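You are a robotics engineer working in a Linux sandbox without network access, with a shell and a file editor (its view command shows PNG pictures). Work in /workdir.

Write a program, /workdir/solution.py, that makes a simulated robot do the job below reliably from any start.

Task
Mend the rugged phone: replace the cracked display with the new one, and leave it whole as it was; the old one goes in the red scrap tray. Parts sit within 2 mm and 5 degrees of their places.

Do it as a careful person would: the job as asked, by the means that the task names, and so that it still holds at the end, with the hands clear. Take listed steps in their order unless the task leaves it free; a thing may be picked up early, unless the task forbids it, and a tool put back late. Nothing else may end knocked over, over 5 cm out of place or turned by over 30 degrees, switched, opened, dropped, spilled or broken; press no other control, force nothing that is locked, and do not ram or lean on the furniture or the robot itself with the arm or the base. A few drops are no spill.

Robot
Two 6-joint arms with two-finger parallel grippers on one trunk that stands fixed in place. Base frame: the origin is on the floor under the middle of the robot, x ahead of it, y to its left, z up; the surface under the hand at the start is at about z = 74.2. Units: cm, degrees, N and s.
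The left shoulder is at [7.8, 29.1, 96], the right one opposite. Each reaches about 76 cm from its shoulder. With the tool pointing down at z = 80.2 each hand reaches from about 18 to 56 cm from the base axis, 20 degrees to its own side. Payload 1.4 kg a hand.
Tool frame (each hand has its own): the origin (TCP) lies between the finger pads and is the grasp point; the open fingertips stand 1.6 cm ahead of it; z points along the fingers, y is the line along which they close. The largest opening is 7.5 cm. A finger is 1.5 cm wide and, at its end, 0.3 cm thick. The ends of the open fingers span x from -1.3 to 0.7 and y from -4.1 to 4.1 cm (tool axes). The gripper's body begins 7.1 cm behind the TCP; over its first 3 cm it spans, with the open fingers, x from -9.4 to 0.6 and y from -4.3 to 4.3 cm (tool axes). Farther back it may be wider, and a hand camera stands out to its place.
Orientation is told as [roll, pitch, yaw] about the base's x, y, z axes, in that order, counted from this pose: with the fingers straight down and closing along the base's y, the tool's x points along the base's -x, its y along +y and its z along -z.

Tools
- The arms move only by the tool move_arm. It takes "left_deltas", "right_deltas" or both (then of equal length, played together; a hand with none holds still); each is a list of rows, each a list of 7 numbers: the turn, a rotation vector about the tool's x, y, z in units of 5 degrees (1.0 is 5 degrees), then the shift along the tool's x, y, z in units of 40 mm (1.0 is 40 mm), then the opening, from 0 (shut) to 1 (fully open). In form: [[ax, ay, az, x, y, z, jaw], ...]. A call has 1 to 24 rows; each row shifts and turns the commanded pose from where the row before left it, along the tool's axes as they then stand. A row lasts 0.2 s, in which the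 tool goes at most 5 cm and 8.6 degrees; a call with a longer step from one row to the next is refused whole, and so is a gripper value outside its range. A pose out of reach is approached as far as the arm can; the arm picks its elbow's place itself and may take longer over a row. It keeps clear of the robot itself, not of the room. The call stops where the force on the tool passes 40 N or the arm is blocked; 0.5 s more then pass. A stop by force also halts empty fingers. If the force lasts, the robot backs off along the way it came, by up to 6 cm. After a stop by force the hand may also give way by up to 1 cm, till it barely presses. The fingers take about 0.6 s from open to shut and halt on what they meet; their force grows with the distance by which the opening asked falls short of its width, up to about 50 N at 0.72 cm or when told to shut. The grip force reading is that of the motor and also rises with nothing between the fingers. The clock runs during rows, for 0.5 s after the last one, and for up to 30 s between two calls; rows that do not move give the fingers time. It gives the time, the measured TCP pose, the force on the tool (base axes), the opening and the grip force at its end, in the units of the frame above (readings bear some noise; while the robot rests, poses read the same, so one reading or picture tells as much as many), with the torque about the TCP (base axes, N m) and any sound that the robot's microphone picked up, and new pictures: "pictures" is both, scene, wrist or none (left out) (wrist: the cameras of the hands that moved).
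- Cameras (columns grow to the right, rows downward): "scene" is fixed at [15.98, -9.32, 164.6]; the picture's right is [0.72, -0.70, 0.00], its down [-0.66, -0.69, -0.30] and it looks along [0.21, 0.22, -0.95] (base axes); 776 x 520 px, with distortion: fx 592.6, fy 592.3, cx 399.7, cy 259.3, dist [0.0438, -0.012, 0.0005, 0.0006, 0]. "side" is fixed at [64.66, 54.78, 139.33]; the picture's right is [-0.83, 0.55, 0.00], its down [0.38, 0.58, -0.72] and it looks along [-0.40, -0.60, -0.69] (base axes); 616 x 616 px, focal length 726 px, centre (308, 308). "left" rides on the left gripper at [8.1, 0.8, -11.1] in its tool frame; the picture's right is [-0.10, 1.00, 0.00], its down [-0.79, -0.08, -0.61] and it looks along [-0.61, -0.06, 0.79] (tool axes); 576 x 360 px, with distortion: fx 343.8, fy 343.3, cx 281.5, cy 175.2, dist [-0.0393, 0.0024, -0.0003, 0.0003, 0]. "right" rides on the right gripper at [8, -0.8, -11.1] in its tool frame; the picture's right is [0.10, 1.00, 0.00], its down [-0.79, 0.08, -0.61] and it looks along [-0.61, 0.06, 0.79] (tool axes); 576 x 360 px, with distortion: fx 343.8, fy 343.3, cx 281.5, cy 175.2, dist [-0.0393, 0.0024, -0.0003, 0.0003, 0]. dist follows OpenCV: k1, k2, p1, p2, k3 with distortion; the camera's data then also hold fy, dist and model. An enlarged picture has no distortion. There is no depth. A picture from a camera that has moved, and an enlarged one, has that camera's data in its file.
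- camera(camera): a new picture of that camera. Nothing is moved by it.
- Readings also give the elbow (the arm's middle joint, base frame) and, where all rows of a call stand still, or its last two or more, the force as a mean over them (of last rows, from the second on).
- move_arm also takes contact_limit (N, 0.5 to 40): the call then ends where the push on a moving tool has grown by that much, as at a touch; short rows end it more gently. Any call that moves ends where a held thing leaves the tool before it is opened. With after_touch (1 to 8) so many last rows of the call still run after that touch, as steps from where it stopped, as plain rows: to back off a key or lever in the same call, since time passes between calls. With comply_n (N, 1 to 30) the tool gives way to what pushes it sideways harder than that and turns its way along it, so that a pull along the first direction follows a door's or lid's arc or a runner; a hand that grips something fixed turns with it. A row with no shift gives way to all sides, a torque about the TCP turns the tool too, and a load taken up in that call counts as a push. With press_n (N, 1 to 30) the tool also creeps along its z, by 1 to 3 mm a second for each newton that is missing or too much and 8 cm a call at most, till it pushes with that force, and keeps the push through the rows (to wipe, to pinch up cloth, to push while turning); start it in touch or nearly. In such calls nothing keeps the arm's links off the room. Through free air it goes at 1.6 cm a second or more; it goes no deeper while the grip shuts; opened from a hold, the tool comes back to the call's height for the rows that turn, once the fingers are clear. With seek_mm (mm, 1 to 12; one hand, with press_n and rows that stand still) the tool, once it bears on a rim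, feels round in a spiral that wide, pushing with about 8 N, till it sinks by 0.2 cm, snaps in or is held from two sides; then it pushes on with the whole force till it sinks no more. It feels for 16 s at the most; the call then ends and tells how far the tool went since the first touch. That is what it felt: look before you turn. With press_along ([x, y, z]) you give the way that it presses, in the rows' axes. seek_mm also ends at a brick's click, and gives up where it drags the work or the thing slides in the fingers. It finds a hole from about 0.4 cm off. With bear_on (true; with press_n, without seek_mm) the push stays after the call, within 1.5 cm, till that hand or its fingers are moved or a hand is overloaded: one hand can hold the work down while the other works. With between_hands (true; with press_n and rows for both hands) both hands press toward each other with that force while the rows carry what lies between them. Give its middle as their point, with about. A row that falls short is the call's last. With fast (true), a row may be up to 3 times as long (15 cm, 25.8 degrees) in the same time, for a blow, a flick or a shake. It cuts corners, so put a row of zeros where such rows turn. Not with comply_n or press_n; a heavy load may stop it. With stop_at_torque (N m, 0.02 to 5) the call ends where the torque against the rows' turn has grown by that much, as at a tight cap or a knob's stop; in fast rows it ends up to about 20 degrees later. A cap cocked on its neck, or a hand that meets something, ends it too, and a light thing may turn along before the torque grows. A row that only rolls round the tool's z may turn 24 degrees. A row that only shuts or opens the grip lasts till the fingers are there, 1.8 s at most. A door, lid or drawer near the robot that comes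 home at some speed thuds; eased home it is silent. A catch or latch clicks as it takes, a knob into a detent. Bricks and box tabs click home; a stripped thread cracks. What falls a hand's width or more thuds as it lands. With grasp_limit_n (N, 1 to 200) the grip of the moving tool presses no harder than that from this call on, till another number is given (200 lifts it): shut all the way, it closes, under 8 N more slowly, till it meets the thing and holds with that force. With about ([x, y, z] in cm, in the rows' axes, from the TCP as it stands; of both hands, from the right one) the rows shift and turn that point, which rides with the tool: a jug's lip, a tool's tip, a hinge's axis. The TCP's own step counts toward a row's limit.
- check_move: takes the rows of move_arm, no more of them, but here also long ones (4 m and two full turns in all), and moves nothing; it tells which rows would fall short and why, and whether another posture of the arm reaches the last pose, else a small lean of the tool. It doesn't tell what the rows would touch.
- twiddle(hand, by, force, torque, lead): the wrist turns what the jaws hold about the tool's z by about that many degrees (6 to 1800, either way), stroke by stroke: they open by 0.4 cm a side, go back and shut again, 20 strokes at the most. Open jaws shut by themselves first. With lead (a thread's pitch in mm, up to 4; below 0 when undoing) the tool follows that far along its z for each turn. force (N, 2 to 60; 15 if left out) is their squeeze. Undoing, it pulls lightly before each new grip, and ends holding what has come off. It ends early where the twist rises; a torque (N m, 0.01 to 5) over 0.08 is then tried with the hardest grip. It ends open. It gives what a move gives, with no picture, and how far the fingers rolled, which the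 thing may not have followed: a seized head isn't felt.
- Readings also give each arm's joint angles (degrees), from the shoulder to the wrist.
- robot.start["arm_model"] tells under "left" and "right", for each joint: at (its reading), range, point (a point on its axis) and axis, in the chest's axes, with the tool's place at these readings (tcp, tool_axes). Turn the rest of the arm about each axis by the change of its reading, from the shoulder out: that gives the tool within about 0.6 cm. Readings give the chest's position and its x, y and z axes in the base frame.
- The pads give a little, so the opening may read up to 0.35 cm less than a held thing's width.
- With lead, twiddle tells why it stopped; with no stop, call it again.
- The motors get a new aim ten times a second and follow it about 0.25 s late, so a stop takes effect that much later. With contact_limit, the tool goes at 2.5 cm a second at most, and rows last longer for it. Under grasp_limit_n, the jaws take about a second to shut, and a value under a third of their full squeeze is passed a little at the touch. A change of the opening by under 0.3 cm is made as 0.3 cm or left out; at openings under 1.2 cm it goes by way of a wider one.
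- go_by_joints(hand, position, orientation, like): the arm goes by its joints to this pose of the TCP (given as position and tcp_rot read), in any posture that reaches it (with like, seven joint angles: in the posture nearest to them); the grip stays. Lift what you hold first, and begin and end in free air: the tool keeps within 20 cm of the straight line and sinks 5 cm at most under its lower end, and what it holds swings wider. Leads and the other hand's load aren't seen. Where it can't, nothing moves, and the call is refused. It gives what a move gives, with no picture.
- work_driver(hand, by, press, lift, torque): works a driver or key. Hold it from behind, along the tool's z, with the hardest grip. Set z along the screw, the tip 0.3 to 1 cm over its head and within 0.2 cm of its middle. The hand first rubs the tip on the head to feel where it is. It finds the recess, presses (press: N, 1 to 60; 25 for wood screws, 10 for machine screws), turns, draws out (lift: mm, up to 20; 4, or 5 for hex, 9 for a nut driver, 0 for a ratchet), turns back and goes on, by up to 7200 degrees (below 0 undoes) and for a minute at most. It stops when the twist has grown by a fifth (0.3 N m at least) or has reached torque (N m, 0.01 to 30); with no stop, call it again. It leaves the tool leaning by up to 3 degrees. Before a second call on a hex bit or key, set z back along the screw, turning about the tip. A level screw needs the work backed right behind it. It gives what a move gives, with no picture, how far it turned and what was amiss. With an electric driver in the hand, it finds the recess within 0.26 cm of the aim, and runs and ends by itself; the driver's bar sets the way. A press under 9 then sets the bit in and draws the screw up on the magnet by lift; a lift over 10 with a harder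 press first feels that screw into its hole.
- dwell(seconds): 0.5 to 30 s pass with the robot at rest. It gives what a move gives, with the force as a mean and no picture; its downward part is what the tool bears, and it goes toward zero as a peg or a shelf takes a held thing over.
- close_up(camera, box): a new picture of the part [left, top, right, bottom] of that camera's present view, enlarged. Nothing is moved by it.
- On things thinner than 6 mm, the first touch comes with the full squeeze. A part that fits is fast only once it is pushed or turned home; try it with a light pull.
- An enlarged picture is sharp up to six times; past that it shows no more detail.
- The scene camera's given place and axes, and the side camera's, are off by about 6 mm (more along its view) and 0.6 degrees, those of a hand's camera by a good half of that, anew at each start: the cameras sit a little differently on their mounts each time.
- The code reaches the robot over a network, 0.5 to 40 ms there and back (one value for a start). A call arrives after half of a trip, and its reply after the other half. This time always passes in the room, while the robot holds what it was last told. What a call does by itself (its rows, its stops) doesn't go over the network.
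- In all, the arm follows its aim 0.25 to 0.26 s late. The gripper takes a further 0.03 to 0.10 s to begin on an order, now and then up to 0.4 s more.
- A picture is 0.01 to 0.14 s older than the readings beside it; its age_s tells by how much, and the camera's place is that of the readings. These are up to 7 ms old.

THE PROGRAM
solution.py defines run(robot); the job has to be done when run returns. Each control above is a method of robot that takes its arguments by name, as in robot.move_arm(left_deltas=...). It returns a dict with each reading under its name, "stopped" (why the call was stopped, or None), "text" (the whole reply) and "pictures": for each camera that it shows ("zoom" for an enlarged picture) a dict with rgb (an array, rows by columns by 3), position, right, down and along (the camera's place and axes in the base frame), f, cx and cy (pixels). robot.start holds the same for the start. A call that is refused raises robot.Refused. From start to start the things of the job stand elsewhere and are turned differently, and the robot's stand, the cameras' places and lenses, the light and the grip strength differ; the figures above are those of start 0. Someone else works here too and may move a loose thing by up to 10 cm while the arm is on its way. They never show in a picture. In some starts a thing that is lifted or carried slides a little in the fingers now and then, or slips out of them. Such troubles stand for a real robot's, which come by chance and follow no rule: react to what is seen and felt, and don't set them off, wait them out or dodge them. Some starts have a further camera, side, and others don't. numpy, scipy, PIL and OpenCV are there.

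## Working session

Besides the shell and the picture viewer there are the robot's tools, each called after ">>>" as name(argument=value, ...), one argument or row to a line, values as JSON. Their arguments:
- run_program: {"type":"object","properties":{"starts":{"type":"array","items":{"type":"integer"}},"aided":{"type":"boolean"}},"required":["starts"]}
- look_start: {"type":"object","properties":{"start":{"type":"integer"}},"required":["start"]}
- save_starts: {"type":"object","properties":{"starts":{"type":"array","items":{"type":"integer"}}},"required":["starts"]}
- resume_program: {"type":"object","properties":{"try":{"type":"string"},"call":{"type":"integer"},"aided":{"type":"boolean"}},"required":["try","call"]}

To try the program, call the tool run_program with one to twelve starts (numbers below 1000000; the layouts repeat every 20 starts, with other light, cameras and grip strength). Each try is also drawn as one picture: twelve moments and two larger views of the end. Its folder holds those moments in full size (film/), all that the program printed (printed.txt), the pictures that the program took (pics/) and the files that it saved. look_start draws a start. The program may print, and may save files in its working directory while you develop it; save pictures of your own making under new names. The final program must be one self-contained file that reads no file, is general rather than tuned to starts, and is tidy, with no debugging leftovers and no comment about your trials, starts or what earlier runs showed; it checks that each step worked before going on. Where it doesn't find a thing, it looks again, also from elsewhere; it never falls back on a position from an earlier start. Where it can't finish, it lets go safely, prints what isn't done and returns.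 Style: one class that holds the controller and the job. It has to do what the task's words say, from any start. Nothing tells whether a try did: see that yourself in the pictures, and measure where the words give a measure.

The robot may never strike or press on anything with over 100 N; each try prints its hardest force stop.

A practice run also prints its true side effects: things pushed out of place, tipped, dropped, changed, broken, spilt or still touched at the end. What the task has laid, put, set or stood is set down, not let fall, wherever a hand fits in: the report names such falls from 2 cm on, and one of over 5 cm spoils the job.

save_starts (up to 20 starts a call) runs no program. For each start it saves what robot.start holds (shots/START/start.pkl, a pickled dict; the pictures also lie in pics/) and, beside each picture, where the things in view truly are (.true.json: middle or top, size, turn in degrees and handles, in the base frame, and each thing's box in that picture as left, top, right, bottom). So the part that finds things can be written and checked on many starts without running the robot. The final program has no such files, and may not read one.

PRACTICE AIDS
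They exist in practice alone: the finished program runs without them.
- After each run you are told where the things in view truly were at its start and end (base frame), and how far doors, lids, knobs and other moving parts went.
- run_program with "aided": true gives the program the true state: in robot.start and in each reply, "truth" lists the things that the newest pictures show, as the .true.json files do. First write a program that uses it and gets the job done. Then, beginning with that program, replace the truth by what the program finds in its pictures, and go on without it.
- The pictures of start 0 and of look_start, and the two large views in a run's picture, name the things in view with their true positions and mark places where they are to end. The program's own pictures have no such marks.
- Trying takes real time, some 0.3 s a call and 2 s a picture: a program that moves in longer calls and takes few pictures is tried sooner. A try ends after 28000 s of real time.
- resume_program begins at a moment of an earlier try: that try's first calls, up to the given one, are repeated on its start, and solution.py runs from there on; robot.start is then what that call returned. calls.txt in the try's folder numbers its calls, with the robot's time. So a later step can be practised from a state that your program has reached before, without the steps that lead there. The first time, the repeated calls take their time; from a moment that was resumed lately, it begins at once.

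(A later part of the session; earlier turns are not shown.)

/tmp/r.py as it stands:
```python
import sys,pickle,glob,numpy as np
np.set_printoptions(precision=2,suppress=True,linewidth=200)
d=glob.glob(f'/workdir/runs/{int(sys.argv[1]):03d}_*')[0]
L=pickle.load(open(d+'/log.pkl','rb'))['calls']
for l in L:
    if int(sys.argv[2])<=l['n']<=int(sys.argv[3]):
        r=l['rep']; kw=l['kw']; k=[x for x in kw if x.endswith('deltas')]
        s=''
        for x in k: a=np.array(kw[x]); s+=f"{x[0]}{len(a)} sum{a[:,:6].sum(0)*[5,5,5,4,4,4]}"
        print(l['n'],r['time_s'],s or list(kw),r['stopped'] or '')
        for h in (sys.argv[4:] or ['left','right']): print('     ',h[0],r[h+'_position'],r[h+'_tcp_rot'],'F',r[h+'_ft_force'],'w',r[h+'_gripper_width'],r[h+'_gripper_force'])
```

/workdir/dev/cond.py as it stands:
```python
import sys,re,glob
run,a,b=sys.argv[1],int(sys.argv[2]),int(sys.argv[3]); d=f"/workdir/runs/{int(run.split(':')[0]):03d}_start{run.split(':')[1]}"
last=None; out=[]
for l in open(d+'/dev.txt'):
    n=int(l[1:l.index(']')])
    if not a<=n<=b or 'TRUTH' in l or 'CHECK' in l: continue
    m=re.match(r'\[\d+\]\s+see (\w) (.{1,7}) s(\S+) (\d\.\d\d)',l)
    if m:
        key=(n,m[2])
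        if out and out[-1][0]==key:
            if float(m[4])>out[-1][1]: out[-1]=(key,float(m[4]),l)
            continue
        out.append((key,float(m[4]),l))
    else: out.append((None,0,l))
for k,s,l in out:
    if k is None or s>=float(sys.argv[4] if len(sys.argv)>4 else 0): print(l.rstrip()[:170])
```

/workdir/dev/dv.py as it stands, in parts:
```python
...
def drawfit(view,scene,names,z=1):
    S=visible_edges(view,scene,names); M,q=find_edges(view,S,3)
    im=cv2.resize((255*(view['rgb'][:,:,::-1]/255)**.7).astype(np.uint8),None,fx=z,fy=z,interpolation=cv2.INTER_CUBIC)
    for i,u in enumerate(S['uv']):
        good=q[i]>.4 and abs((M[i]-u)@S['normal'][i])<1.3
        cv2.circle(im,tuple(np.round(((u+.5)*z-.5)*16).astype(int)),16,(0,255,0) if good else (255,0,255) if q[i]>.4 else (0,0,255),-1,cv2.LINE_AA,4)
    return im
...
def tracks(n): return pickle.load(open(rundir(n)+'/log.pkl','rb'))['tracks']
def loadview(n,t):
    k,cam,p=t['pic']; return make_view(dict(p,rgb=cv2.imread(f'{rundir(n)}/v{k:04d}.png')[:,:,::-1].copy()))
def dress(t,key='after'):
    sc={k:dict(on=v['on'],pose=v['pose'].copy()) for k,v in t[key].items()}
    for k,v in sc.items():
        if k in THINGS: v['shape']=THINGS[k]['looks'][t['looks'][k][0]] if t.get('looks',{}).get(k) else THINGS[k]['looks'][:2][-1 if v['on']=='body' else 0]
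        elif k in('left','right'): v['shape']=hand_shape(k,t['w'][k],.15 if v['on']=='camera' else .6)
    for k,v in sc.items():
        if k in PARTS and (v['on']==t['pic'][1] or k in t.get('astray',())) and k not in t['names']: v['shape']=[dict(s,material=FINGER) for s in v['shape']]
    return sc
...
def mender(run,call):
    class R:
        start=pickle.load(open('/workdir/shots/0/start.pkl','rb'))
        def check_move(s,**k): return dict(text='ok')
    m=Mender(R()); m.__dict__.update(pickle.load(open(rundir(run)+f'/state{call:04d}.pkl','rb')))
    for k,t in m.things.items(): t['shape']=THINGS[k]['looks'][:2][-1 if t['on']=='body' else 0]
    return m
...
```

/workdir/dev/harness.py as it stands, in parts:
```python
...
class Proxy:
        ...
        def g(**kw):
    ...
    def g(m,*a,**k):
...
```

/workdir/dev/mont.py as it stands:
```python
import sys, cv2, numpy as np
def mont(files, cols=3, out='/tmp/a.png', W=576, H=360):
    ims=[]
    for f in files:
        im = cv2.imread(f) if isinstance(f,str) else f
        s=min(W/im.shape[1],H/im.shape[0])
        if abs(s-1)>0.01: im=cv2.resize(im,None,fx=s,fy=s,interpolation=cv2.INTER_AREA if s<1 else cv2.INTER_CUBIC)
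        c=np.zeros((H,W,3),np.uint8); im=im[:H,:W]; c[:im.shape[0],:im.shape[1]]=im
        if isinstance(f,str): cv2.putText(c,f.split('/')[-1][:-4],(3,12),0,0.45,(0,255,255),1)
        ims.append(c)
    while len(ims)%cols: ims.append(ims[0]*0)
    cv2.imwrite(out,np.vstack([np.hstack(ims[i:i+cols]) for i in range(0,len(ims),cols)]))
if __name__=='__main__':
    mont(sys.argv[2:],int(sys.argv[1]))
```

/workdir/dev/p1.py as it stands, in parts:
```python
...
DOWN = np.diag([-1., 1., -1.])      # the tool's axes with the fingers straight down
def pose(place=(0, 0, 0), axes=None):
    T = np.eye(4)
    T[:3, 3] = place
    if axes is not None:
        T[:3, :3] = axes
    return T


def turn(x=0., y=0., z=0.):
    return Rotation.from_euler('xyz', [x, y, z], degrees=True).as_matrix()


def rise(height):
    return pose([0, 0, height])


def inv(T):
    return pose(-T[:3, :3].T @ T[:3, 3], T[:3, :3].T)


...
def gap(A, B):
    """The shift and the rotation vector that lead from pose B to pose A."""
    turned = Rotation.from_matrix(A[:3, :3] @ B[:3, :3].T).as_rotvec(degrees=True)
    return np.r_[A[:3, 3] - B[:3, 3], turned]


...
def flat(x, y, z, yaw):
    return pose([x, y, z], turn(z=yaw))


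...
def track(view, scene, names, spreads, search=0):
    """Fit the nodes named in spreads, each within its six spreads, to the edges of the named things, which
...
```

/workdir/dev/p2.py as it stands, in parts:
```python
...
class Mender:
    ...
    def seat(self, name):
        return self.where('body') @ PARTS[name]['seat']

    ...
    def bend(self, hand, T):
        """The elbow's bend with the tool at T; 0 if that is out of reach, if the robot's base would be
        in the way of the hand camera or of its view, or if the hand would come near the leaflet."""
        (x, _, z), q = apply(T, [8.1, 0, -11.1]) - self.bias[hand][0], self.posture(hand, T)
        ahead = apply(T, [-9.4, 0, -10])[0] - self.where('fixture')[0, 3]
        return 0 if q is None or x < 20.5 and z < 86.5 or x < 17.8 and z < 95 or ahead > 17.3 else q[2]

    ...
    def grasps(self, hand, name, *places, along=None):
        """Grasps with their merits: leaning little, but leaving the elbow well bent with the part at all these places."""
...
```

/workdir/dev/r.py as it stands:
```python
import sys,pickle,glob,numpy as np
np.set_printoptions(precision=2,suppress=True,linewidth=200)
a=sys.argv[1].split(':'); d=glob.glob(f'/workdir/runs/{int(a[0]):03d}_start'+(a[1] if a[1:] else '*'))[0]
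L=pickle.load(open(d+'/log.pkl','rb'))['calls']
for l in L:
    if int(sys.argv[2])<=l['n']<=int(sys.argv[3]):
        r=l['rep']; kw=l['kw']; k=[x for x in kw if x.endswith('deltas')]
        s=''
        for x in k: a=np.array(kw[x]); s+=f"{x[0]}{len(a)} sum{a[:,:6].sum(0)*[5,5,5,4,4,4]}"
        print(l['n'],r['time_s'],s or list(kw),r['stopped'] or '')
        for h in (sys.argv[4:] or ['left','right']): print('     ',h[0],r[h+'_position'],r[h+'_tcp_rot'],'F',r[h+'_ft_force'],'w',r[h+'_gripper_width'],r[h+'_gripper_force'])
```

```bash
cd /workdir; python3 dev/r.py 72:147 498 552 left | cut -c1-200; python3 dev/cond.py 72:147 720 1035 2 | head -60; grep -h "press orange\|press grey" runs/072_start1[45]*/dev.txt | head -60
```

```text
499 603.1 l4 sum[-1.54  2.77 -0.45  2.02  0.51  2.34] 
      l [54.76, 4.45, 79.07] [-1.9, -24.5, 3.1] F [-4.4, 1.9, 1.1] w 6.51 46.7
500 604.2 l3 sum[ 3.69 -3.18 -2.09 -1.65 -1.   -2.8 ] 
      l [54.46, 4.3, 79.42] [-3.2, -25.0, 3.7] F [6.3, -3.1, -0.1] w 6.51 47.1
501 605.8 l5 sum[-2.76  3.15  1.69  2.66  1.27  3.28] 
      l [54.42, 4.4, 78.92] [-3.0, -24.9, 3.6] F [-1.4, 1.2, 3.7] w 6.51 46.5
502 606.7 l2 sum[-2.43  5.09  1.1   2.67  1.26  0.58] 
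      l [54.33, 4.41, 78.81] [-2.9, -24.7, 3.5] F [-3.4, 1.6, 4.2] w 6.51 46.5
503 607.6 l2 sum[-1.64  3.28  0.69  1.92  0.78  1.19] 
      l [54.25, 4.39, 78.72] [-2.8, -24.6, 3.4] F [1.5, -1.0, 10.5] w 6.51 46.9
504 608.5 l2 sum[-1.64  3.28  0.68  1.88  0.76  1.2 ] 
      l [54.14, 4.45, 78.57] [-2.6, -24.3, 3.3] F [-0.4, -0.5, 15.7] w 6.51 47.0
505 609.6 l2 sum[-1.64  3.29  0.67  1.84  0.74  1.2 ] 
      l [54.03, 4.55, 78.35] [-2.5, -24.1, 3.3] F [1.3, -0.2, 18.3] w 6.51 46.7
506 610.5 l2 sum[-1.64  3.29  0.66  1.79  0.72  1.21] 
      l [53.84, 4.62, 78.06] [-2.3, -23.7, 3.1] F [1.9, -0.4, 21.3] w 6.51 47.0
507 611.5 l2 sum[-1.64  3.29  0.64  1.75  0.7   1.21] 
      l [53.73, 4.64, 77.88] [-2.0, -23.2, 3.0] F [-1.6, 1.2, 24.8] w 6.51 46.4
508 612.8 l4 sum[ 10.97 -21.82  -4.32 -11.67  -4.53  -9.09] 
      l [54.4, 4.26, 79.23] [-3.2, -25.1, 3.6] F [-5.7, 3.1, 0.8] w 6.51 47.0
509 613.9 l3 sum[0. 0. 0. 0. 0. 0.] 
      l [54.33, 4.37, 79.22] [-3.0, -24.8, 3.5] F [-4.8, 2.6, -0.3] w 6.51 47.1
510 615.3 l4 sum[ 0.4   0.25  0.35 -1.27  0.15 -0.41] 
      l [55.03, 4.23, 80.19] [-3.2, -24.7, 3.6] F [-7.7, 2.8, -0.4] w 6.51 46.0
511 616.0 ['hand', 'position', 'orientation', 'like'] 
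      l [55.08, 4.33, 80.28] [-2.7, -25.0, 3.2] F [3.5, -1.5, 0.1] w 6.51 46.8
512 616.8 ['hand', 'position', 'orientation', 'like'] 
      l [55.1, 4.36, 80.29] [-2.5, -25.1, 3.4] F [-0.2, -0.2, 0.2] w 6.51 47.8
514 619.2 l4 sum[-0.84  3.15  1.74  2.13  0.44  2.28] 
      l [54.84, 4.39, 79.37] [-2.1, -24.3, 3.1] F [-3.1, 1.4, 1.5] w 6.51 46.5
515 620.6 l4 sum[ 3.88 -3.69 -0.32 -1.48 -1.4  -2.97] 
      l [54.48, 4.19, 79.36] [-2.8, -24.6, 3.1] F [6.5, -3.4, -1.3] w 6.51 46.7
516 622.1 l5 sum[-2.95  3.16  0.29  2.51  1.55  3.44] 
      l [54.44, 4.28, 78.8] [-2.7, -24.5, 3.1] F [0.7, -1.4, 5.1] w 6.51 46.8
517 623.1 l2 sum[-2.52  5.43  1.21  2.72  1.19  0.68] 
      l [54.35, 4.3, 78.71] [-2.6, -24.3, 3.0] F [0.7, 0.2, 6.3] w 6.51 46.7
518 624.1 l2 sum[-1.61  3.25  0.68  1.9   0.76  1.2 ] 
      l [54.3, 4.34, 78.6] [-2.5, -24.2, 2.9] F [1.4, -0.3, 10.4] w 6.51 46.6
519 625.0 l2 sum[-1.61  3.26  0.66  1.86  0.74  1.21] 
      l [54.25, 4.39, 78.49] [-2.5, -24.0, 3.0] F [3.4, -1.4, 16.9] w 6.51 46.8
520 626.0 l2 sum[-1.6   3.26  0.65  1.82  0.72  1.22] 
      l [54.1, 4.49, 78.31] [-2.3, -23.6, 2.9] F [2.5, -0.7, 18.2] w 6.51 46.9
521 626.9 l2 sum[-1.6   3.26  0.64  1.78  0.7   1.22] 
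      l [53.91, 4.51, 78.07] [-2.1, -23.3, 2.7] F [-1.5, 1.1, 22.0] w 6.51 46.9
522 627.8 l2 sum[-1.6   3.26  0.63  1.74  0.68  1.23] 
      l [53.85, 4.57, 77.97] [-2.1, -23.1, 2.7] F [3.0, -1.1, 26.0] w 6.51 46.6
523 629.2 l4 sum[ 11.06 -21.87  -4.39 -11.7   -4.35  -9.31] 
      l [54.45, 4.33, 78.89] [-3.1, -24.9, 3.3] F [-0.9, 1.5, 3.0] w 6.51 46.9
524 630.3 l3 sum[0. 0. 0. 0. 0. 0.] 
      l [54.46, 4.34, 78.91] [-3.1, -24.9, 3.4] F [-1.0, 1.5, -0.5] w 6.51 47.3
525 631.8 l5 sum[-0.47 -0.28  0.42 -1.35  0.37 -0.3 ] 
      l [55.12, 4.28, 80.21] [-2.9, -24.9, 3.0] F [-6.5, 4.0, 0.6] w 6.51 46.2
526 632.6 ['hand', 'position', 'orientation', 'like'] 
      l [55.15, 4.28, 80.28] [-2.8, -25.0, 3.3] F [-0.5, 0.2, -0.2] w 6.51 46.6
527 633.4 ['hand', 'position', 'orientation', 'like'] 
      l [55.18, 4.33, 80.3] [-2.5, -25.2, 3.3] F [-0.7, 1.1, -0.7] w 6.51 46.9
529 635.8 l4 sum[-0.89  3.12  0.6   2.13  0.36  2.31] 
      l [54.85, 4.43, 79.13] [-1.9, -24.2, 3.0] F [-3.3, 2.5, 1.4] w 6.51 46.7
530 637.1 l4 sum[ 3.88 -3.73 -0.34 -1.41 -1.4  -2.99] 
      l [54.48, 4.2, 79.28] [-3.0, -24.7, 3.0] F [6.9, -4.4, -0.9] w 6.51 46.7
531 638.6 l5 sum[-3.68  2.75  0.32  2.4   1.77  3.44] 
      l [54.54, 4.36, 78.82] [-2.9, -24.9, 3.2] F [3.2, -1.2, 6.8] w 6.51 46.3
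532 639.6 l2 sum[-1.74  5.64  1.13  2.77  1.06  0.66] 
      l [54.43, 4.36, 78.73] [-2.8, -24.7, 3.1] F [1.1, -1.4, 8.2] w 6.51 46.8
533 640.5 l2 sum[-1.62  3.3   0.69  1.93  0.77  1.19] 
      l [54.36, 4.37, 78.59] [-2.7, -24.5, 3.0] F [0.8, -0.4, 11.5] w 6.51 46.4
534 641.4 l2 sum[-1.62  3.3   0.67  1.89  0.75  1.2 ] 
      l [54.26, 4.38, 78.44] [-2.6, -24.3, 2.9] F [0.0, 0.6, 14.9] w 6.51 47.5
535 642.4 l2 sum[-1.62  3.3   0.66  1.84  0.73  1.21] 
      l [54.16, 4.5, 78.36] [-2.5, -24.0, 2.9] F [1.2, -0.6, 18.6] w 6.51 47.1
536 643.3 l2 sum[-1.62  3.3   0.65  1.8   0.71  1.22] 
      l [54.01, 4.62, 78.08] [-2.2, -23.5, 2.8] F [0.3, -0.1, 21.5] w 6.51 46.1
537 644.2 l2 sum[-1.61  3.31  0.64  1.76  0.69  1.22] 
      l [53.88, 4.57, 77.94] [-2.1, -23.4, 2.6] F [1.6, 0.3, 26.7] w 6.51 46.4
538 645.6 l4 sum[ 11.   -22.04  -4.31 -11.79  -4.48  -9.27] 
      l [54.49, 4.36, 78.86] [-3.1, -25.0, 3.3] F [-3.0, 2.1, 0.3] w 6.51 46.7
539 646.7 l3 sum[0. 0. 0. 0. 0. 0.] 
      l [54.5, 4.37, 78.88] [-3.1, -25.0, 3.3] F [-3.4, 2.0, 1.2] w 6.51 46.6
540 648.2 l5 sum[-0.41 -0.14  0.39 -1.18  0.36 -0.38] 
      l [55.02, 4.38, 80.12] [-2.9, -24.9, 3.1] F [-6.7, 2.9, -0.7] w 6.51 46.8
542 650.7 l4 sum[-0.51  1.24 -0.24  1.18 -0.09  1.16] 
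      l [54.76, 4.43, 79.29] [-2.4, -24.2, 2.9] F [0.0, -0.4, 1.3] w 6.51 46.6
543 652.0 l4 sum[ 2.76 -4.21 -1.63 -1.62 -1.29 -2.92] 
      l [54.49, 4.24, 79.15] [-3.1, -24.8, 3.4] F [6.9, -3.0, -1.8] w 6.51 46.8
544 653.6 l5 sum[-2.25  3.54  1.28  2.63  1.43  3.39] 
      l [54.48, 4.39, 78.8] [-3.0, -24.7, 3.4] F [-0.9, 1.2, 3.4] w 6.51 46.7
545 654.5 l2 sum[-2.48  5.24  1.01  2.62  1.3   0.61] 
      l [54.39, 4.41, 78.71] [-2.9, -24.6, 3.3] F [1.3, -0.7, 6.4] w 6.51 47.1
546 655.5 l2 sum[-1.64  3.27  0.68  1.91  0.78  1.19] 
      l [54.36, 4.43, 78.58] [-2.8, -24.4, 3.2] F [0.2, 0.1, 9.9] w 6.51 47.0
547 656.4 l2 sum[-1.63  3.28  0.67  1.87  0.76  1.2 ] 
      l [54.25, 4.48, 78.49] [-2.6, -24.1, 3.1] F [1.1, -0.9, 13.6] w 6.51 46.1
548 657.3 l2 sum[-1.63  3.28  0.66  1.83  0.74  1.21] 
      l [54.14, 4.54, 78.34] [-2.5, -23.9, 3.1] F [0.3, -1.2, 17.8] w 6.51 47.0
549 658.3 l2 sum[-1.63  3.28  0.64  1.79  0.71  1.22] 
      l [53.95, 4.66, 78.05] [-2.3, -23.4, 3.0] F [0.1, -0.4, 21.9] w 6.51 47.1
550 659.7 l2 sum[-1.63  3.28  0.63  1.75  0.69  1.22] stopped in row 2 (left hand): the arm was blocked; the commanded pose is now the measured one
      l [54.44, 4.37, 78.8] [-3.0, -24.6, 3.4] F [-0.7, 1.1, 5.4] w 6.51 47.0
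551 660.4 ['hand', 'position', 'orientation', 'like'] 
      l [54.48, 4.36, 78.91] [-3.1, -24.8, 3.4] F [-0.8, 0.1, 1.5] w 6.51 46.6
552 661.2 ['hand', 'position', 'orientation', 'like'] 
      l [54.48, 4.36, 78.92] [-3.1, -24.8, 3.4] F [-0.5, 0.3, 1.5] w 6.51 47.5
[727]   press orange bumper False [-0.14  0.04  0.01 -0.26 -0.22 -0.05]
[727] TROUBLE in fit the orange bumper does not go into its seat
[741]   lose orange bumper [54.97 29.3  74.2   0.25]
[741] TROUBLE in expect the orange bumper was not where it had been
[752]   inspect orange bumper 0.00 [57.01 29.23 74.4   2.1 ]
[764]   inspect orange bumper 0.00 [57.53 37.1  74.29 11.11]
[815] TROUBLE in seek the orange bumper is nowhere to be seen
[825]   inspect orange bumper 0.62 [57.5  37.03 74.28  7.63]
[825]   seek orange bumper [57.5  37.03 74.28  7.63] tilt [-1.31  6.79]
[855]   grasp orange bumper w=6.33 lean 22 held [-0.13  0.    0.23 -0.89  0.21 -0.  ]
[867]   lose orange bumper [54.94 27.35 74.2  -0.09]
[867] TROUBLE in expect the orange bumper was not where it had been
[882]   inspect orange bumper 0.63 [55.14 27.38 74.29 -0.16]
[882]   seek orange bumper [55.14 27.38 74.29 -0.16] tilt [0.7  6.72]
[896]   grasp orange bumper w=6.36 lean 17 held [-0.06  0.    0.35 -0.1  -0.2  -0.  ]
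[908]   lose orange bumper [54.94 27.44 74.2   0.04]
[908] TROUBLE in expect the orange bumper was not where it had been
[927]   inspect orange bumper 0.63 [54.99 27.43 74.3  -0.  ]
[927]   seek orange bumper [54.99 27.43 74.3  -0.  ] tilt [1.09 6.32]
[944]   grasp orange bumper w=6.36 lean 16 held [ 0.17  0.    0.47 -0.18  0.25 -0.  ]
[956]   lay orange bumper [35.4  16.   74.2   0.06] -> [35.07 16.1  74.32 -0.28]
[960]   lose orange bumper [35.07 16.1  74.2  -0.28]
[960] TROUBLE in expect the orange bumper was not where it had been
[971]   inspect orange bumper 0.61 [35.05 16.26 74.27  2.32]
[971]   seek orange bumper [35.05 16.26 74.27  2.32] tilt [ 5.7  -0.88]
[976]   lose orange bumper [35.05 16.26 74.2   2.32]
[976] TROUBLE in expect the orange bumper was not where it had been
[988]   inspect orange bumper 0.60 [35.16 16.2  74.56  0.13]
[988]   seek orange bumper [35.16 16.2  74.56  0.13] tilt [-0.15  6.97]
[1002]   grasp orange bumper w=6.36 lean 7 held [-0.14 -0.    0.3   0.03  0.35 -0.  ]
[1026]   lay orange bumper [51.6  31.   74.2   0.06] -> [51.61 31.02 74.69  0.2 ]
[1030]   lose orange bumper [51.61 31.02 74.2   0.2 ]
[1030] TROUBLE in expect the orange bumper was not where it had been
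[1030] ===== withdraw t=1127
[508]   press orange bumper False [-0.18 -0.06  0.47 -0.28 -0.41 -0.05]
[523]   press orange bumper False [-0.25 -0.04  0.12 -0.31 -0.16 -0.19]
[538]   press orange bumper False [-0.18  0.01  0.11 -0.2  -0.19 -0.1 ]
[602]   press orange bumper False [-0.21 -0.07  0.11 -0.41 -0.41 -0.18]
[623]   press orange bumper False [-0.21 -0.07  0.13 -0.29 -0.13 -0.07]
[637]   press orange bumper False [-0.18 -0.02  0.12 -0.19 -0.02 -0.05]
[652]   press orange bumper False [-0.16  0.03  0.15 -0.32 -0.37 -0.12]
[667]   press orange bumper False [-0.2   0.08  0.12 -0.27 -0.22  0.04]
[695]   press orange bumper False [-0.28  0.08  0.06 -0.13  0.04 -0.05]
[711]   press orange bumper False [-0.15  0.02  0.13 -0.24 -0.17 -0.15]
[727]   press orange bumper False [-0.14  0.04  0.01 -0.26 -0.22 -0.05]
[460]   press orange bumper True [ 0.09  0.05 -0.08 -0.09 -0.84  0.07]
[494]   press grey bumper True [ 0.15 -0.02  0.01  0.11 -0.13 -0.2 ]
[690]   press orange bumper True [ 0.07  0.06 -0.16  0.11 -0.67 -0.01]
[733]   press grey bumper True [ 0.08  0.01 -0.02  0.25  0.34 -0.36]
[787]   press orange bumper True [-0.15  0.03  0.02 -0.16 -0.11  0.08]
[826]   press grey bumper True [ 0.09  0.02  0.02  0.19  0.26 -0.23]
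[479]   press orange bumper True [ 0.05 -0.08 -0.13 -0.28 -0.54 -0.  ]
[515]   press grey bumper True [ 0.14 -0.04  0.08  0.3   0.03 -0.21]
[576]   press orange bumper True [-0.07 -0.08 -0.04 -0.27 -0.55 -0.06]
[611]   press grey bumper True [ 0.04 -0.09  0.02  0.3   0.48 -0.23]
[571]   press orange bumper True [ 0.03 -0.04  0.01 -0.02 -0.65  0.02]
[613]   press grey bumper True [-0.02  0.02 -0.02  0.06  0.08 -0.07]
[509]   press orange bumper True [-0.02 -0.02 -0.1  -0.23 -0.53  0.12]
[545]   press grey bumper True [ 0.13  0.05 -0.04  0.2   0.15 -0.1 ]
[497]   press orange bumper True [-0.09  0.05 -0.1  -0.13 -0.08  0.17]
[534]   press grey bumper True [ 0.17 -0.07  0.08 -0.16 -0.12 -0.19]
[542]   press orange bumper True [ 0.01 -0.1  -0.02 -0.28 -0.41  0.11]
[582]   press grey bumper True [ 0.09 -0.03 -0.05  0.25  0.15 -0.07]
[595]   press orange bumper True [ 0.   -0.09 -0.17 -0.21 -0.6  -0.02]
[636]   press grey bumper True [ 0.02 -0.08 -0.01  0.24  0.26 -0.14]
```

```bash
cd /workdir; rm -f /tmp/a.png; python3 dev/dv.py 72:147 1 3 459 477 498 513 528 541 | tail
```

```text
(no output)
```

View /tmp/a.png

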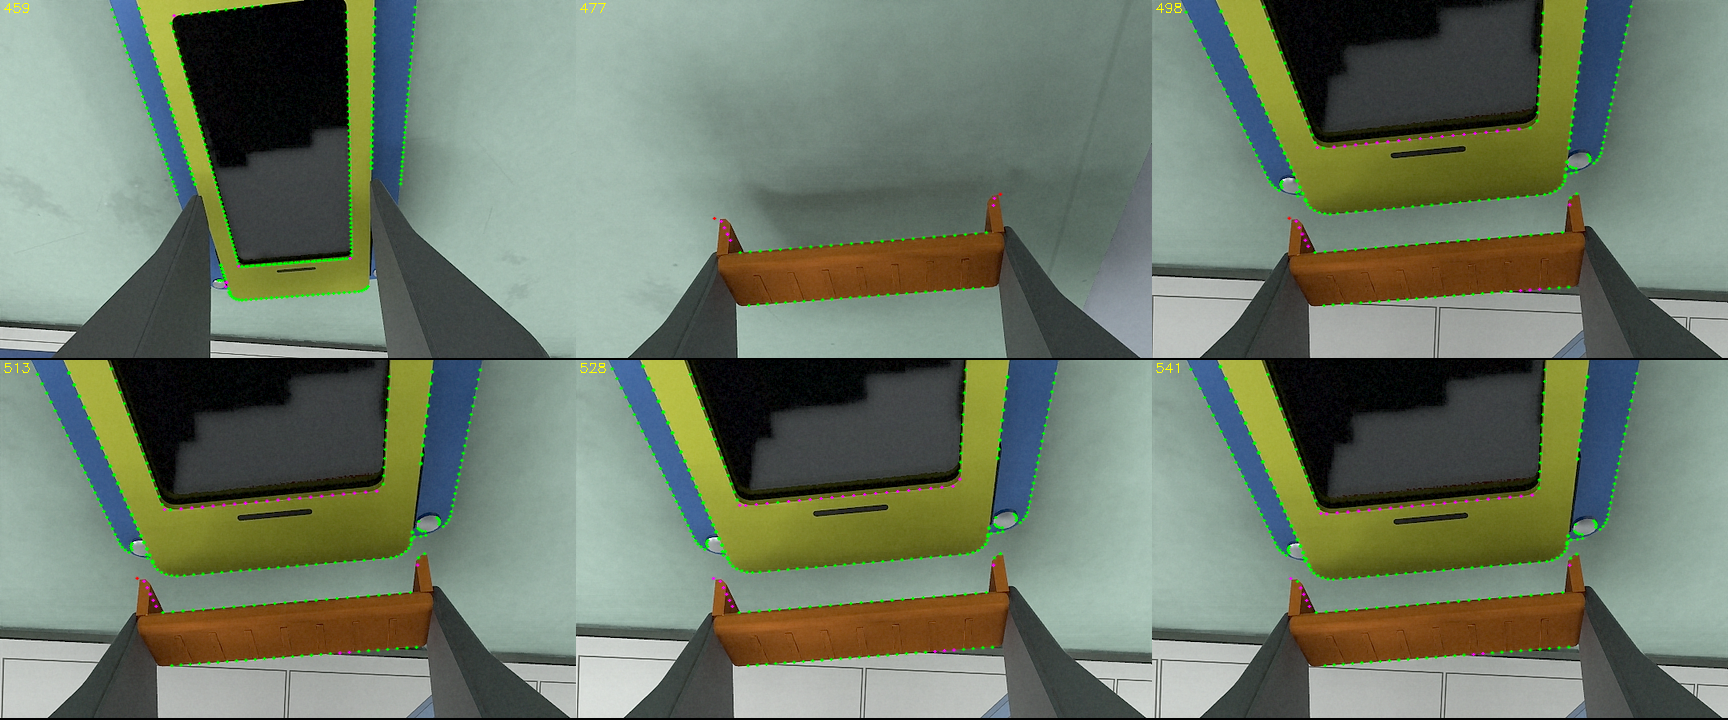

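```bash
cd /workdir; rm -f /tmp/a.png; python3 dev/dv.py 72:147 1 3 143 464 470 566 741 825 867 960 1030 | tail; grep -h -B1 "measure_hold.*bumper" runs/072_start1*/dev.txt | grep see
```

```text
[477]    see l orange  s0.4 0.73 orang[-0.23  0.    0.16 -0.12 -0.18  0.08]
[580]    see l orange  s0.4 0.73 orang[-0.1   0.    0.27  0.05 -0.15 -0.03]
[446]    see l orange  s0.4 0.86 orang[ 0.07  0.   -0.05 -0.07  0.03  0.1 ]
[480]    see l grey bu s1.2 0.67 grey [ 0.04 -0.   -0.01 -0.22 -0.04  0.31]
[666]    see l orange  s0.4 0.94 orang[ 0.04 -0.    0.06 -0.16 -0.    0.23]
[714]    see l grey bu s0.4 0.71 grey [ 0.02  0.    0.09  0.1   0.   -0.14]
[772]    see l orange  s0.4 0.78 orang[-0.07  0.   -0.   -0.14 -0.03  0.13]
[807]    see l grey bu s0.4 0.80 grey [ 0.05 -0.    0.02 -0.05  0.    0.08]
[453]    see l orange  s0.4 0.81 orang[ 0.08  0.   -0.01  0.03  0.04 -0.03]
[499]    see l grey bu s0.4 0.75 grey [ 0.03 -0.    0.04 -0.02  0.    0.04]
[516]    see l orange  s0.4 0.78 orang[ 0.05  0.01  0.05 -0.06  0.01  0.05]
[597]    see l grey bu s0.4 0.78 grey [ 0.07 -0.    0.03 -0.01  0.    0.03]
[539]    see l orange  s0.4 0.84 orang[ 0.   -0.    0.07  0.07 -0.01 -0.05]
[595]    see l grey bu s0.4 0.69 grey [-0.01  0.    0.06  0.03  0.   -0.01]
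[488]    see l orange  s0.4 0.86 orang[ 0.06  0.    0.03  0.01  0.01 -0.01]
[527]    see l grey bu s0.4 0.91 grey [ 0.07  0.    0.07  0.09  0.   -0.13]
[481]    see l orange  s0.4 0.81 orang[ 0.02 -0.    0.11  0.03 -0.03 -0.02]
[515]    see l grey bu s0.4 0.78 grey [ 0.05 -0.    0.07 -0.02  0.    0.03]
[510]    see l orange  s0.4 0.84 orang[ 0.02 -0.    0.05  0.11 -0.01 -0.13]
[563]    see l grey bu s0.4 0.76 grey [ 0.04  0.    0.09  0.08  0.   -0.11]
[578]    see l orange  s0.4 0.78 orang[ 0.03 -0.    0.01  0.22  0.01 -0.25]
[615]    see l grey bu s0.4 0.82 grey [ 0.02  0.    0.02  0.08  0.   -0.11]
```

View /tmp/a.png

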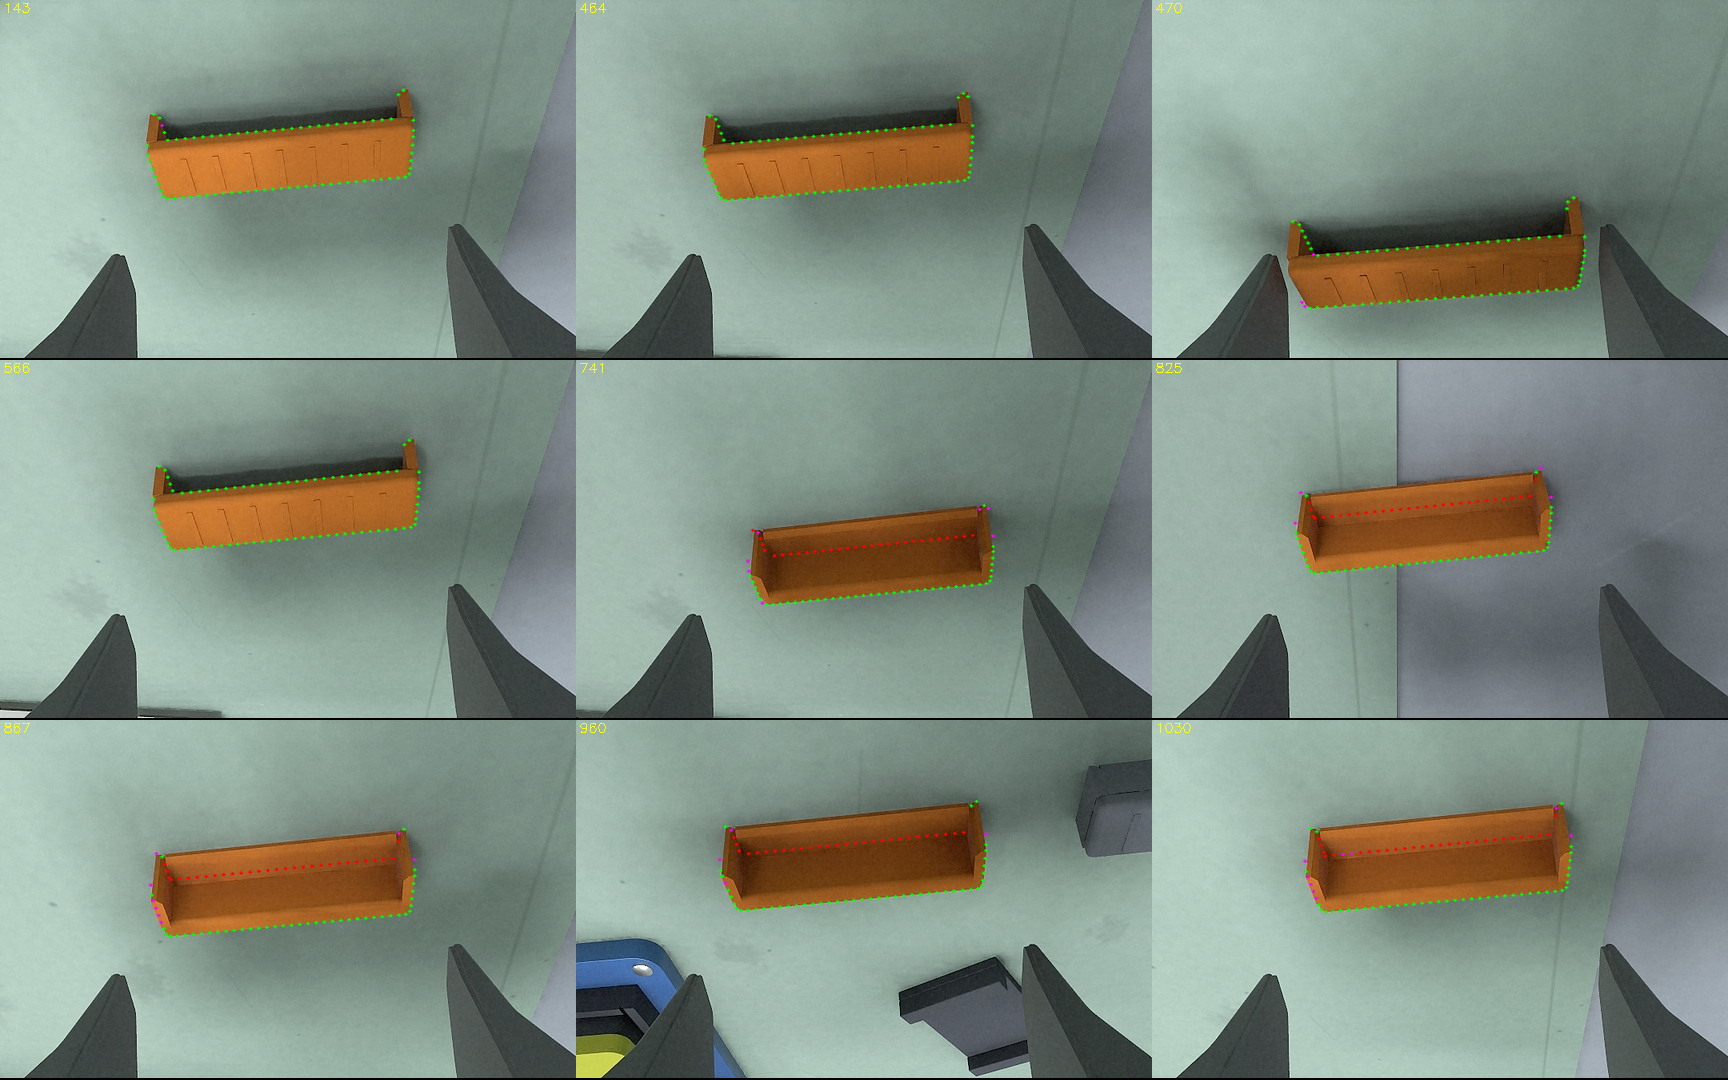

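```bash
cd /workdir; cat > /tmp/pb.py <<'EOF'
import sys; sys.path.insert(0,'/workdir/dev'); args=sys.argv[1:]; sys.argv=['x']
from dv import *
ims=[]
for spec in args:
    run,c=spec.split('@'); c=int(c); T=tracks(run)
    t=[t for t in T if t['pic'][0]==c and 'bumper' in t['names'][0]][0]; n=t['names'][0]; v=loadview(run,t)
    out=[]
    for p in (-20,-10,0,10,20):
        sc=dress(t,'before'); P=sc[n]['pose']; sc[n]['pose']=P@pose([0,0,.6])@pose(axes=turn(y=p))@pose([0,0,-.6])
        r=track(v,sc,[n],{n:[.3,.05,.3,.3,8,.3]},.6); out.append((r,gap(inv(P)@sc[n]['pose'],np.eye(4)),sc))
    print(spec,*[f'{r:.2f} x{g[0]:.2f} z{g[2]:.2f} p{g[4]:.0f} |' for r,g,_ in out])
    ims.append(drawfit(v,max(out,key=lambda o:o[0])[2],[n],2)[300:720])
mont(ims[:6],2,W=1152,H=420)
EOF
rm -f /tmp/a.png; python3 /tmp/pb.py 72:147@477 72:147@580 72:147@717 72:152@516 72:148@446 72:149@666 72:150@772 72:151@453 72:153@539
```

```text
72:147@477 0.89 x0.38 z-0.20 p-3 | 0.90 x0.29 z-0.15 p-3 | 0.72 x0.02 z0.01 p-2 | 0.74 x-0.08 z0.11 p10 | 0.70 x0.07 z0.07 p16 |
72:147@580 0.89 x0.47 z-0.07 p-3 | 0.72 x0.19 z0.10 p-2 | 0.73 x0.11 z0.15 p-1 | 0.72 x-0.00 z0.25 p10 | 0.72 x0.14 z0.21 p15 |
72:147@717 0.96 x0.29 z-0.17 p-2 | 0.97 x0.27 z-0.16 p-1 | 0.97 x0.24 z-0.15 p-1 | 0.61 x0.01 z0.02 p8 | 0.68 x0.20 z-0.07 p12 |
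72:152@516 0.97 x0.28 z-0.12 p-1 | 0.97 x0.22 z-0.08 p-1 | 0.95 x0.18 z-0.05 p-1 | 0.81 x-0.04 z0.12 p1 | 0.39 x-0.10 z0.05 p20 |
72:148@446 0.91 x0.27 z-0.25 p-3 | 0.86 x0.08 z-0.05 p0 | 0.86 x0.06 z-0.04 p0 | 0.83 x-0.06 z0.09 p2 | 0.83 x-0.18 z0.23 p3 |
72:149@666 0.97 x0.30 z-0.21 p-4 | 0.90 x0.13 z-0.04 p-1 | 0.94 x0.09 z0.01 p-1 | 0.81 x-0.01 z0.12 p1 | 0.81 x-0.03 z0.15 p1 |
72:150@772 0.98 x0.40 z-0.35 p-3 | 0.88 x0.23 z-0.22 p-2 | 0.78 x-0.02 z-0.03 p-0 | 0.76 x-0.13 z0.05 p0 | 0.35 x-0.23 z0.02 p21 |
72:151@453 0.92 x0.27 z-0.18 p-2 | 0.91 x0.21 z-0.13 p-1 | 0.81 x0.05 z0.01 p0 | 0.81 x-0.02 z0.07 p1 | 0.51 x-0.26 z-0.10 p17 |
72:153@539 0.97 x0.34 z-0.28 p-5 | 0.91 x0.15 z-0.08 p-2 | 0.84 x0.02 z0.06 p-0 | 0.84 x-0.08 z0.16 p1 | 0.84 x-0.11 z0.20 p2 |
```

View /tmp/a.png

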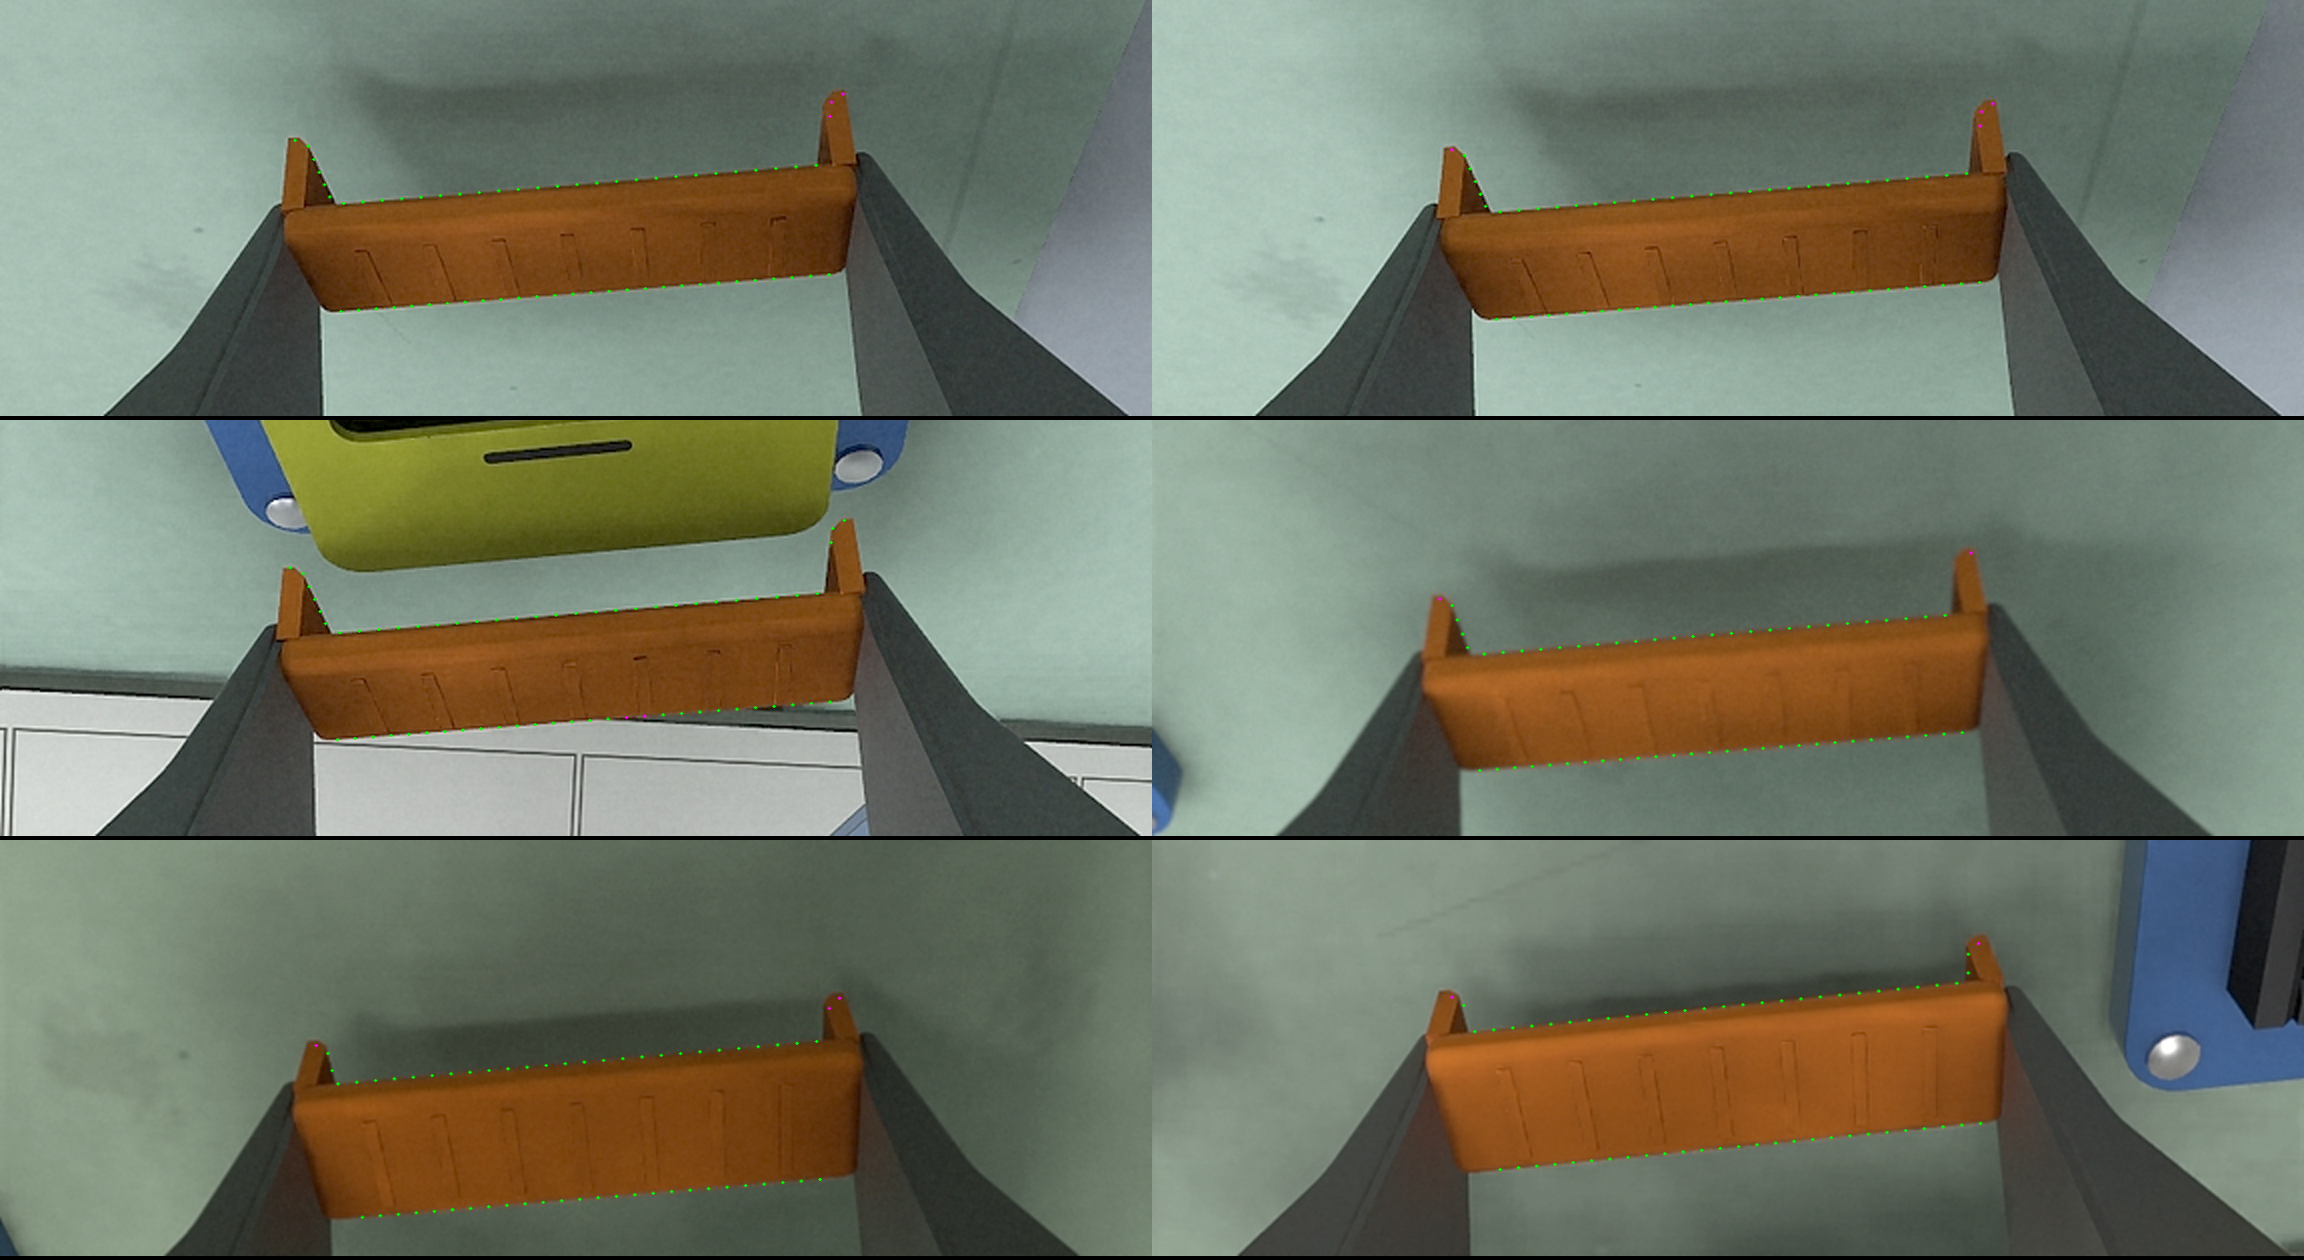

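```bash
cd /workdir; grep -E "CHECK" runs/072_start158/dev.txt | awk -F'[][]' '$2>=425 && $2<=446' | cut -c1-250; cat > /tmp/t.py <<'EOF'
import sys; sys.path.insert(0,'/workdir/dev'); sys.argv=['x']
from dv import *
m=mender('72:158',416); n='near bracket'
for x,y,yaw in((21.08,-2.5,16.5),(20,-2.5,0),(19,5,0),(19,20,30),(22,20,-10),(20,-10,30),(60,20,0),(58,35,0),(56,0,40)):
    T=flat(x,y,74.2,yaw); print(x,y,yaw,[(round(m.bend('left',T@g)),round(k)) for g,k in m.grasps('left',n,T,m.seat(n))])
    print('    ',[[round(m.bend('left',pose(T[:3,3],turn(z=yaw+d)@turn(y=-l)@DOWN)@rise(-1.6))) for l in(0,15,30)] for d in(-90,90)])
EOF
python3 /tmp/t.py
```

```text
21.08 -2.5 16.5 [(0, 0), (0, 0), (0, 0), (0, 0), (0, 0), (0, 0), (0, 0), (0, 0), (0, 0), (0, 0), (0, 0)]
     [[96, 0, 0], [0, 0, 0]]
20 -2.5 0 [(0, 0), (0, 0), (0, 0), (0, 0), (0, 0), (0, 0), (0, 0), (0, 0), (0, 0), (0, 0), (0, 0)]
     [[97, 0, 0], [0, 0, 0]]
19 5 0 [(0, 0), (0, 0), (0, 0), (0, 0), (0, 0), (0, 0), (0, 0), (0, 0), (0, 0), (0, 0), (0, 0)]
     [[119, 0, 0], [0, 0, 0]]
19 20 30 [(0, 0), (0, 0), (0, 0), (0, 0), (0, 0), (0, 0), (0, 0), (0, 0), (0, 0), (0, 0), (0, 0)]
     [[0, 0, 0], [0, 0, 0]]
22 20 -10 [(128, 38), (0, 0), (0, 0), (0, 0), (0, 0), (0, 0), (0, 0), (0, 0), (0, 0), (0, 0), (0, 0)]
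     [[146, 153, 156], [156, 0, 0]]
20 -10 30 [(0, 0), (0, 0), (0, 0), (0, 0), (0, 0), (0, 0), (0, 0), (0, 0), (0, 0), (0, 0), (0, 0)]
     [[0, 0, 0], [0, 0, 0]]
60 20 0 [(0, 0), (0, 0), (0, 0), (0, 0), (0, 0), (0, 0), (0, 0), (0, 0), (0, 0), (0, 0), (0, 0)]
     [[0, 0, 0], [0, 0, 0]]
58 35 0 [(0, 0), (0, 0), (0, 0), (0, 0), (0, 0), (0, 0), (0, 0), (0, 0), (0, 0), (0, 0), (0, 0)]
     [[0, 0, 0], [0, 0, 0]]
56 0 40 [(0, 0), (0, 0), (0, 0), (0, 0), (0, 0), (0, 0), (0, 0), (0, 0), (0, 0), (0, 0), (0, 0)]
     [[0, 0, 0], [0, 0, 0]]
```

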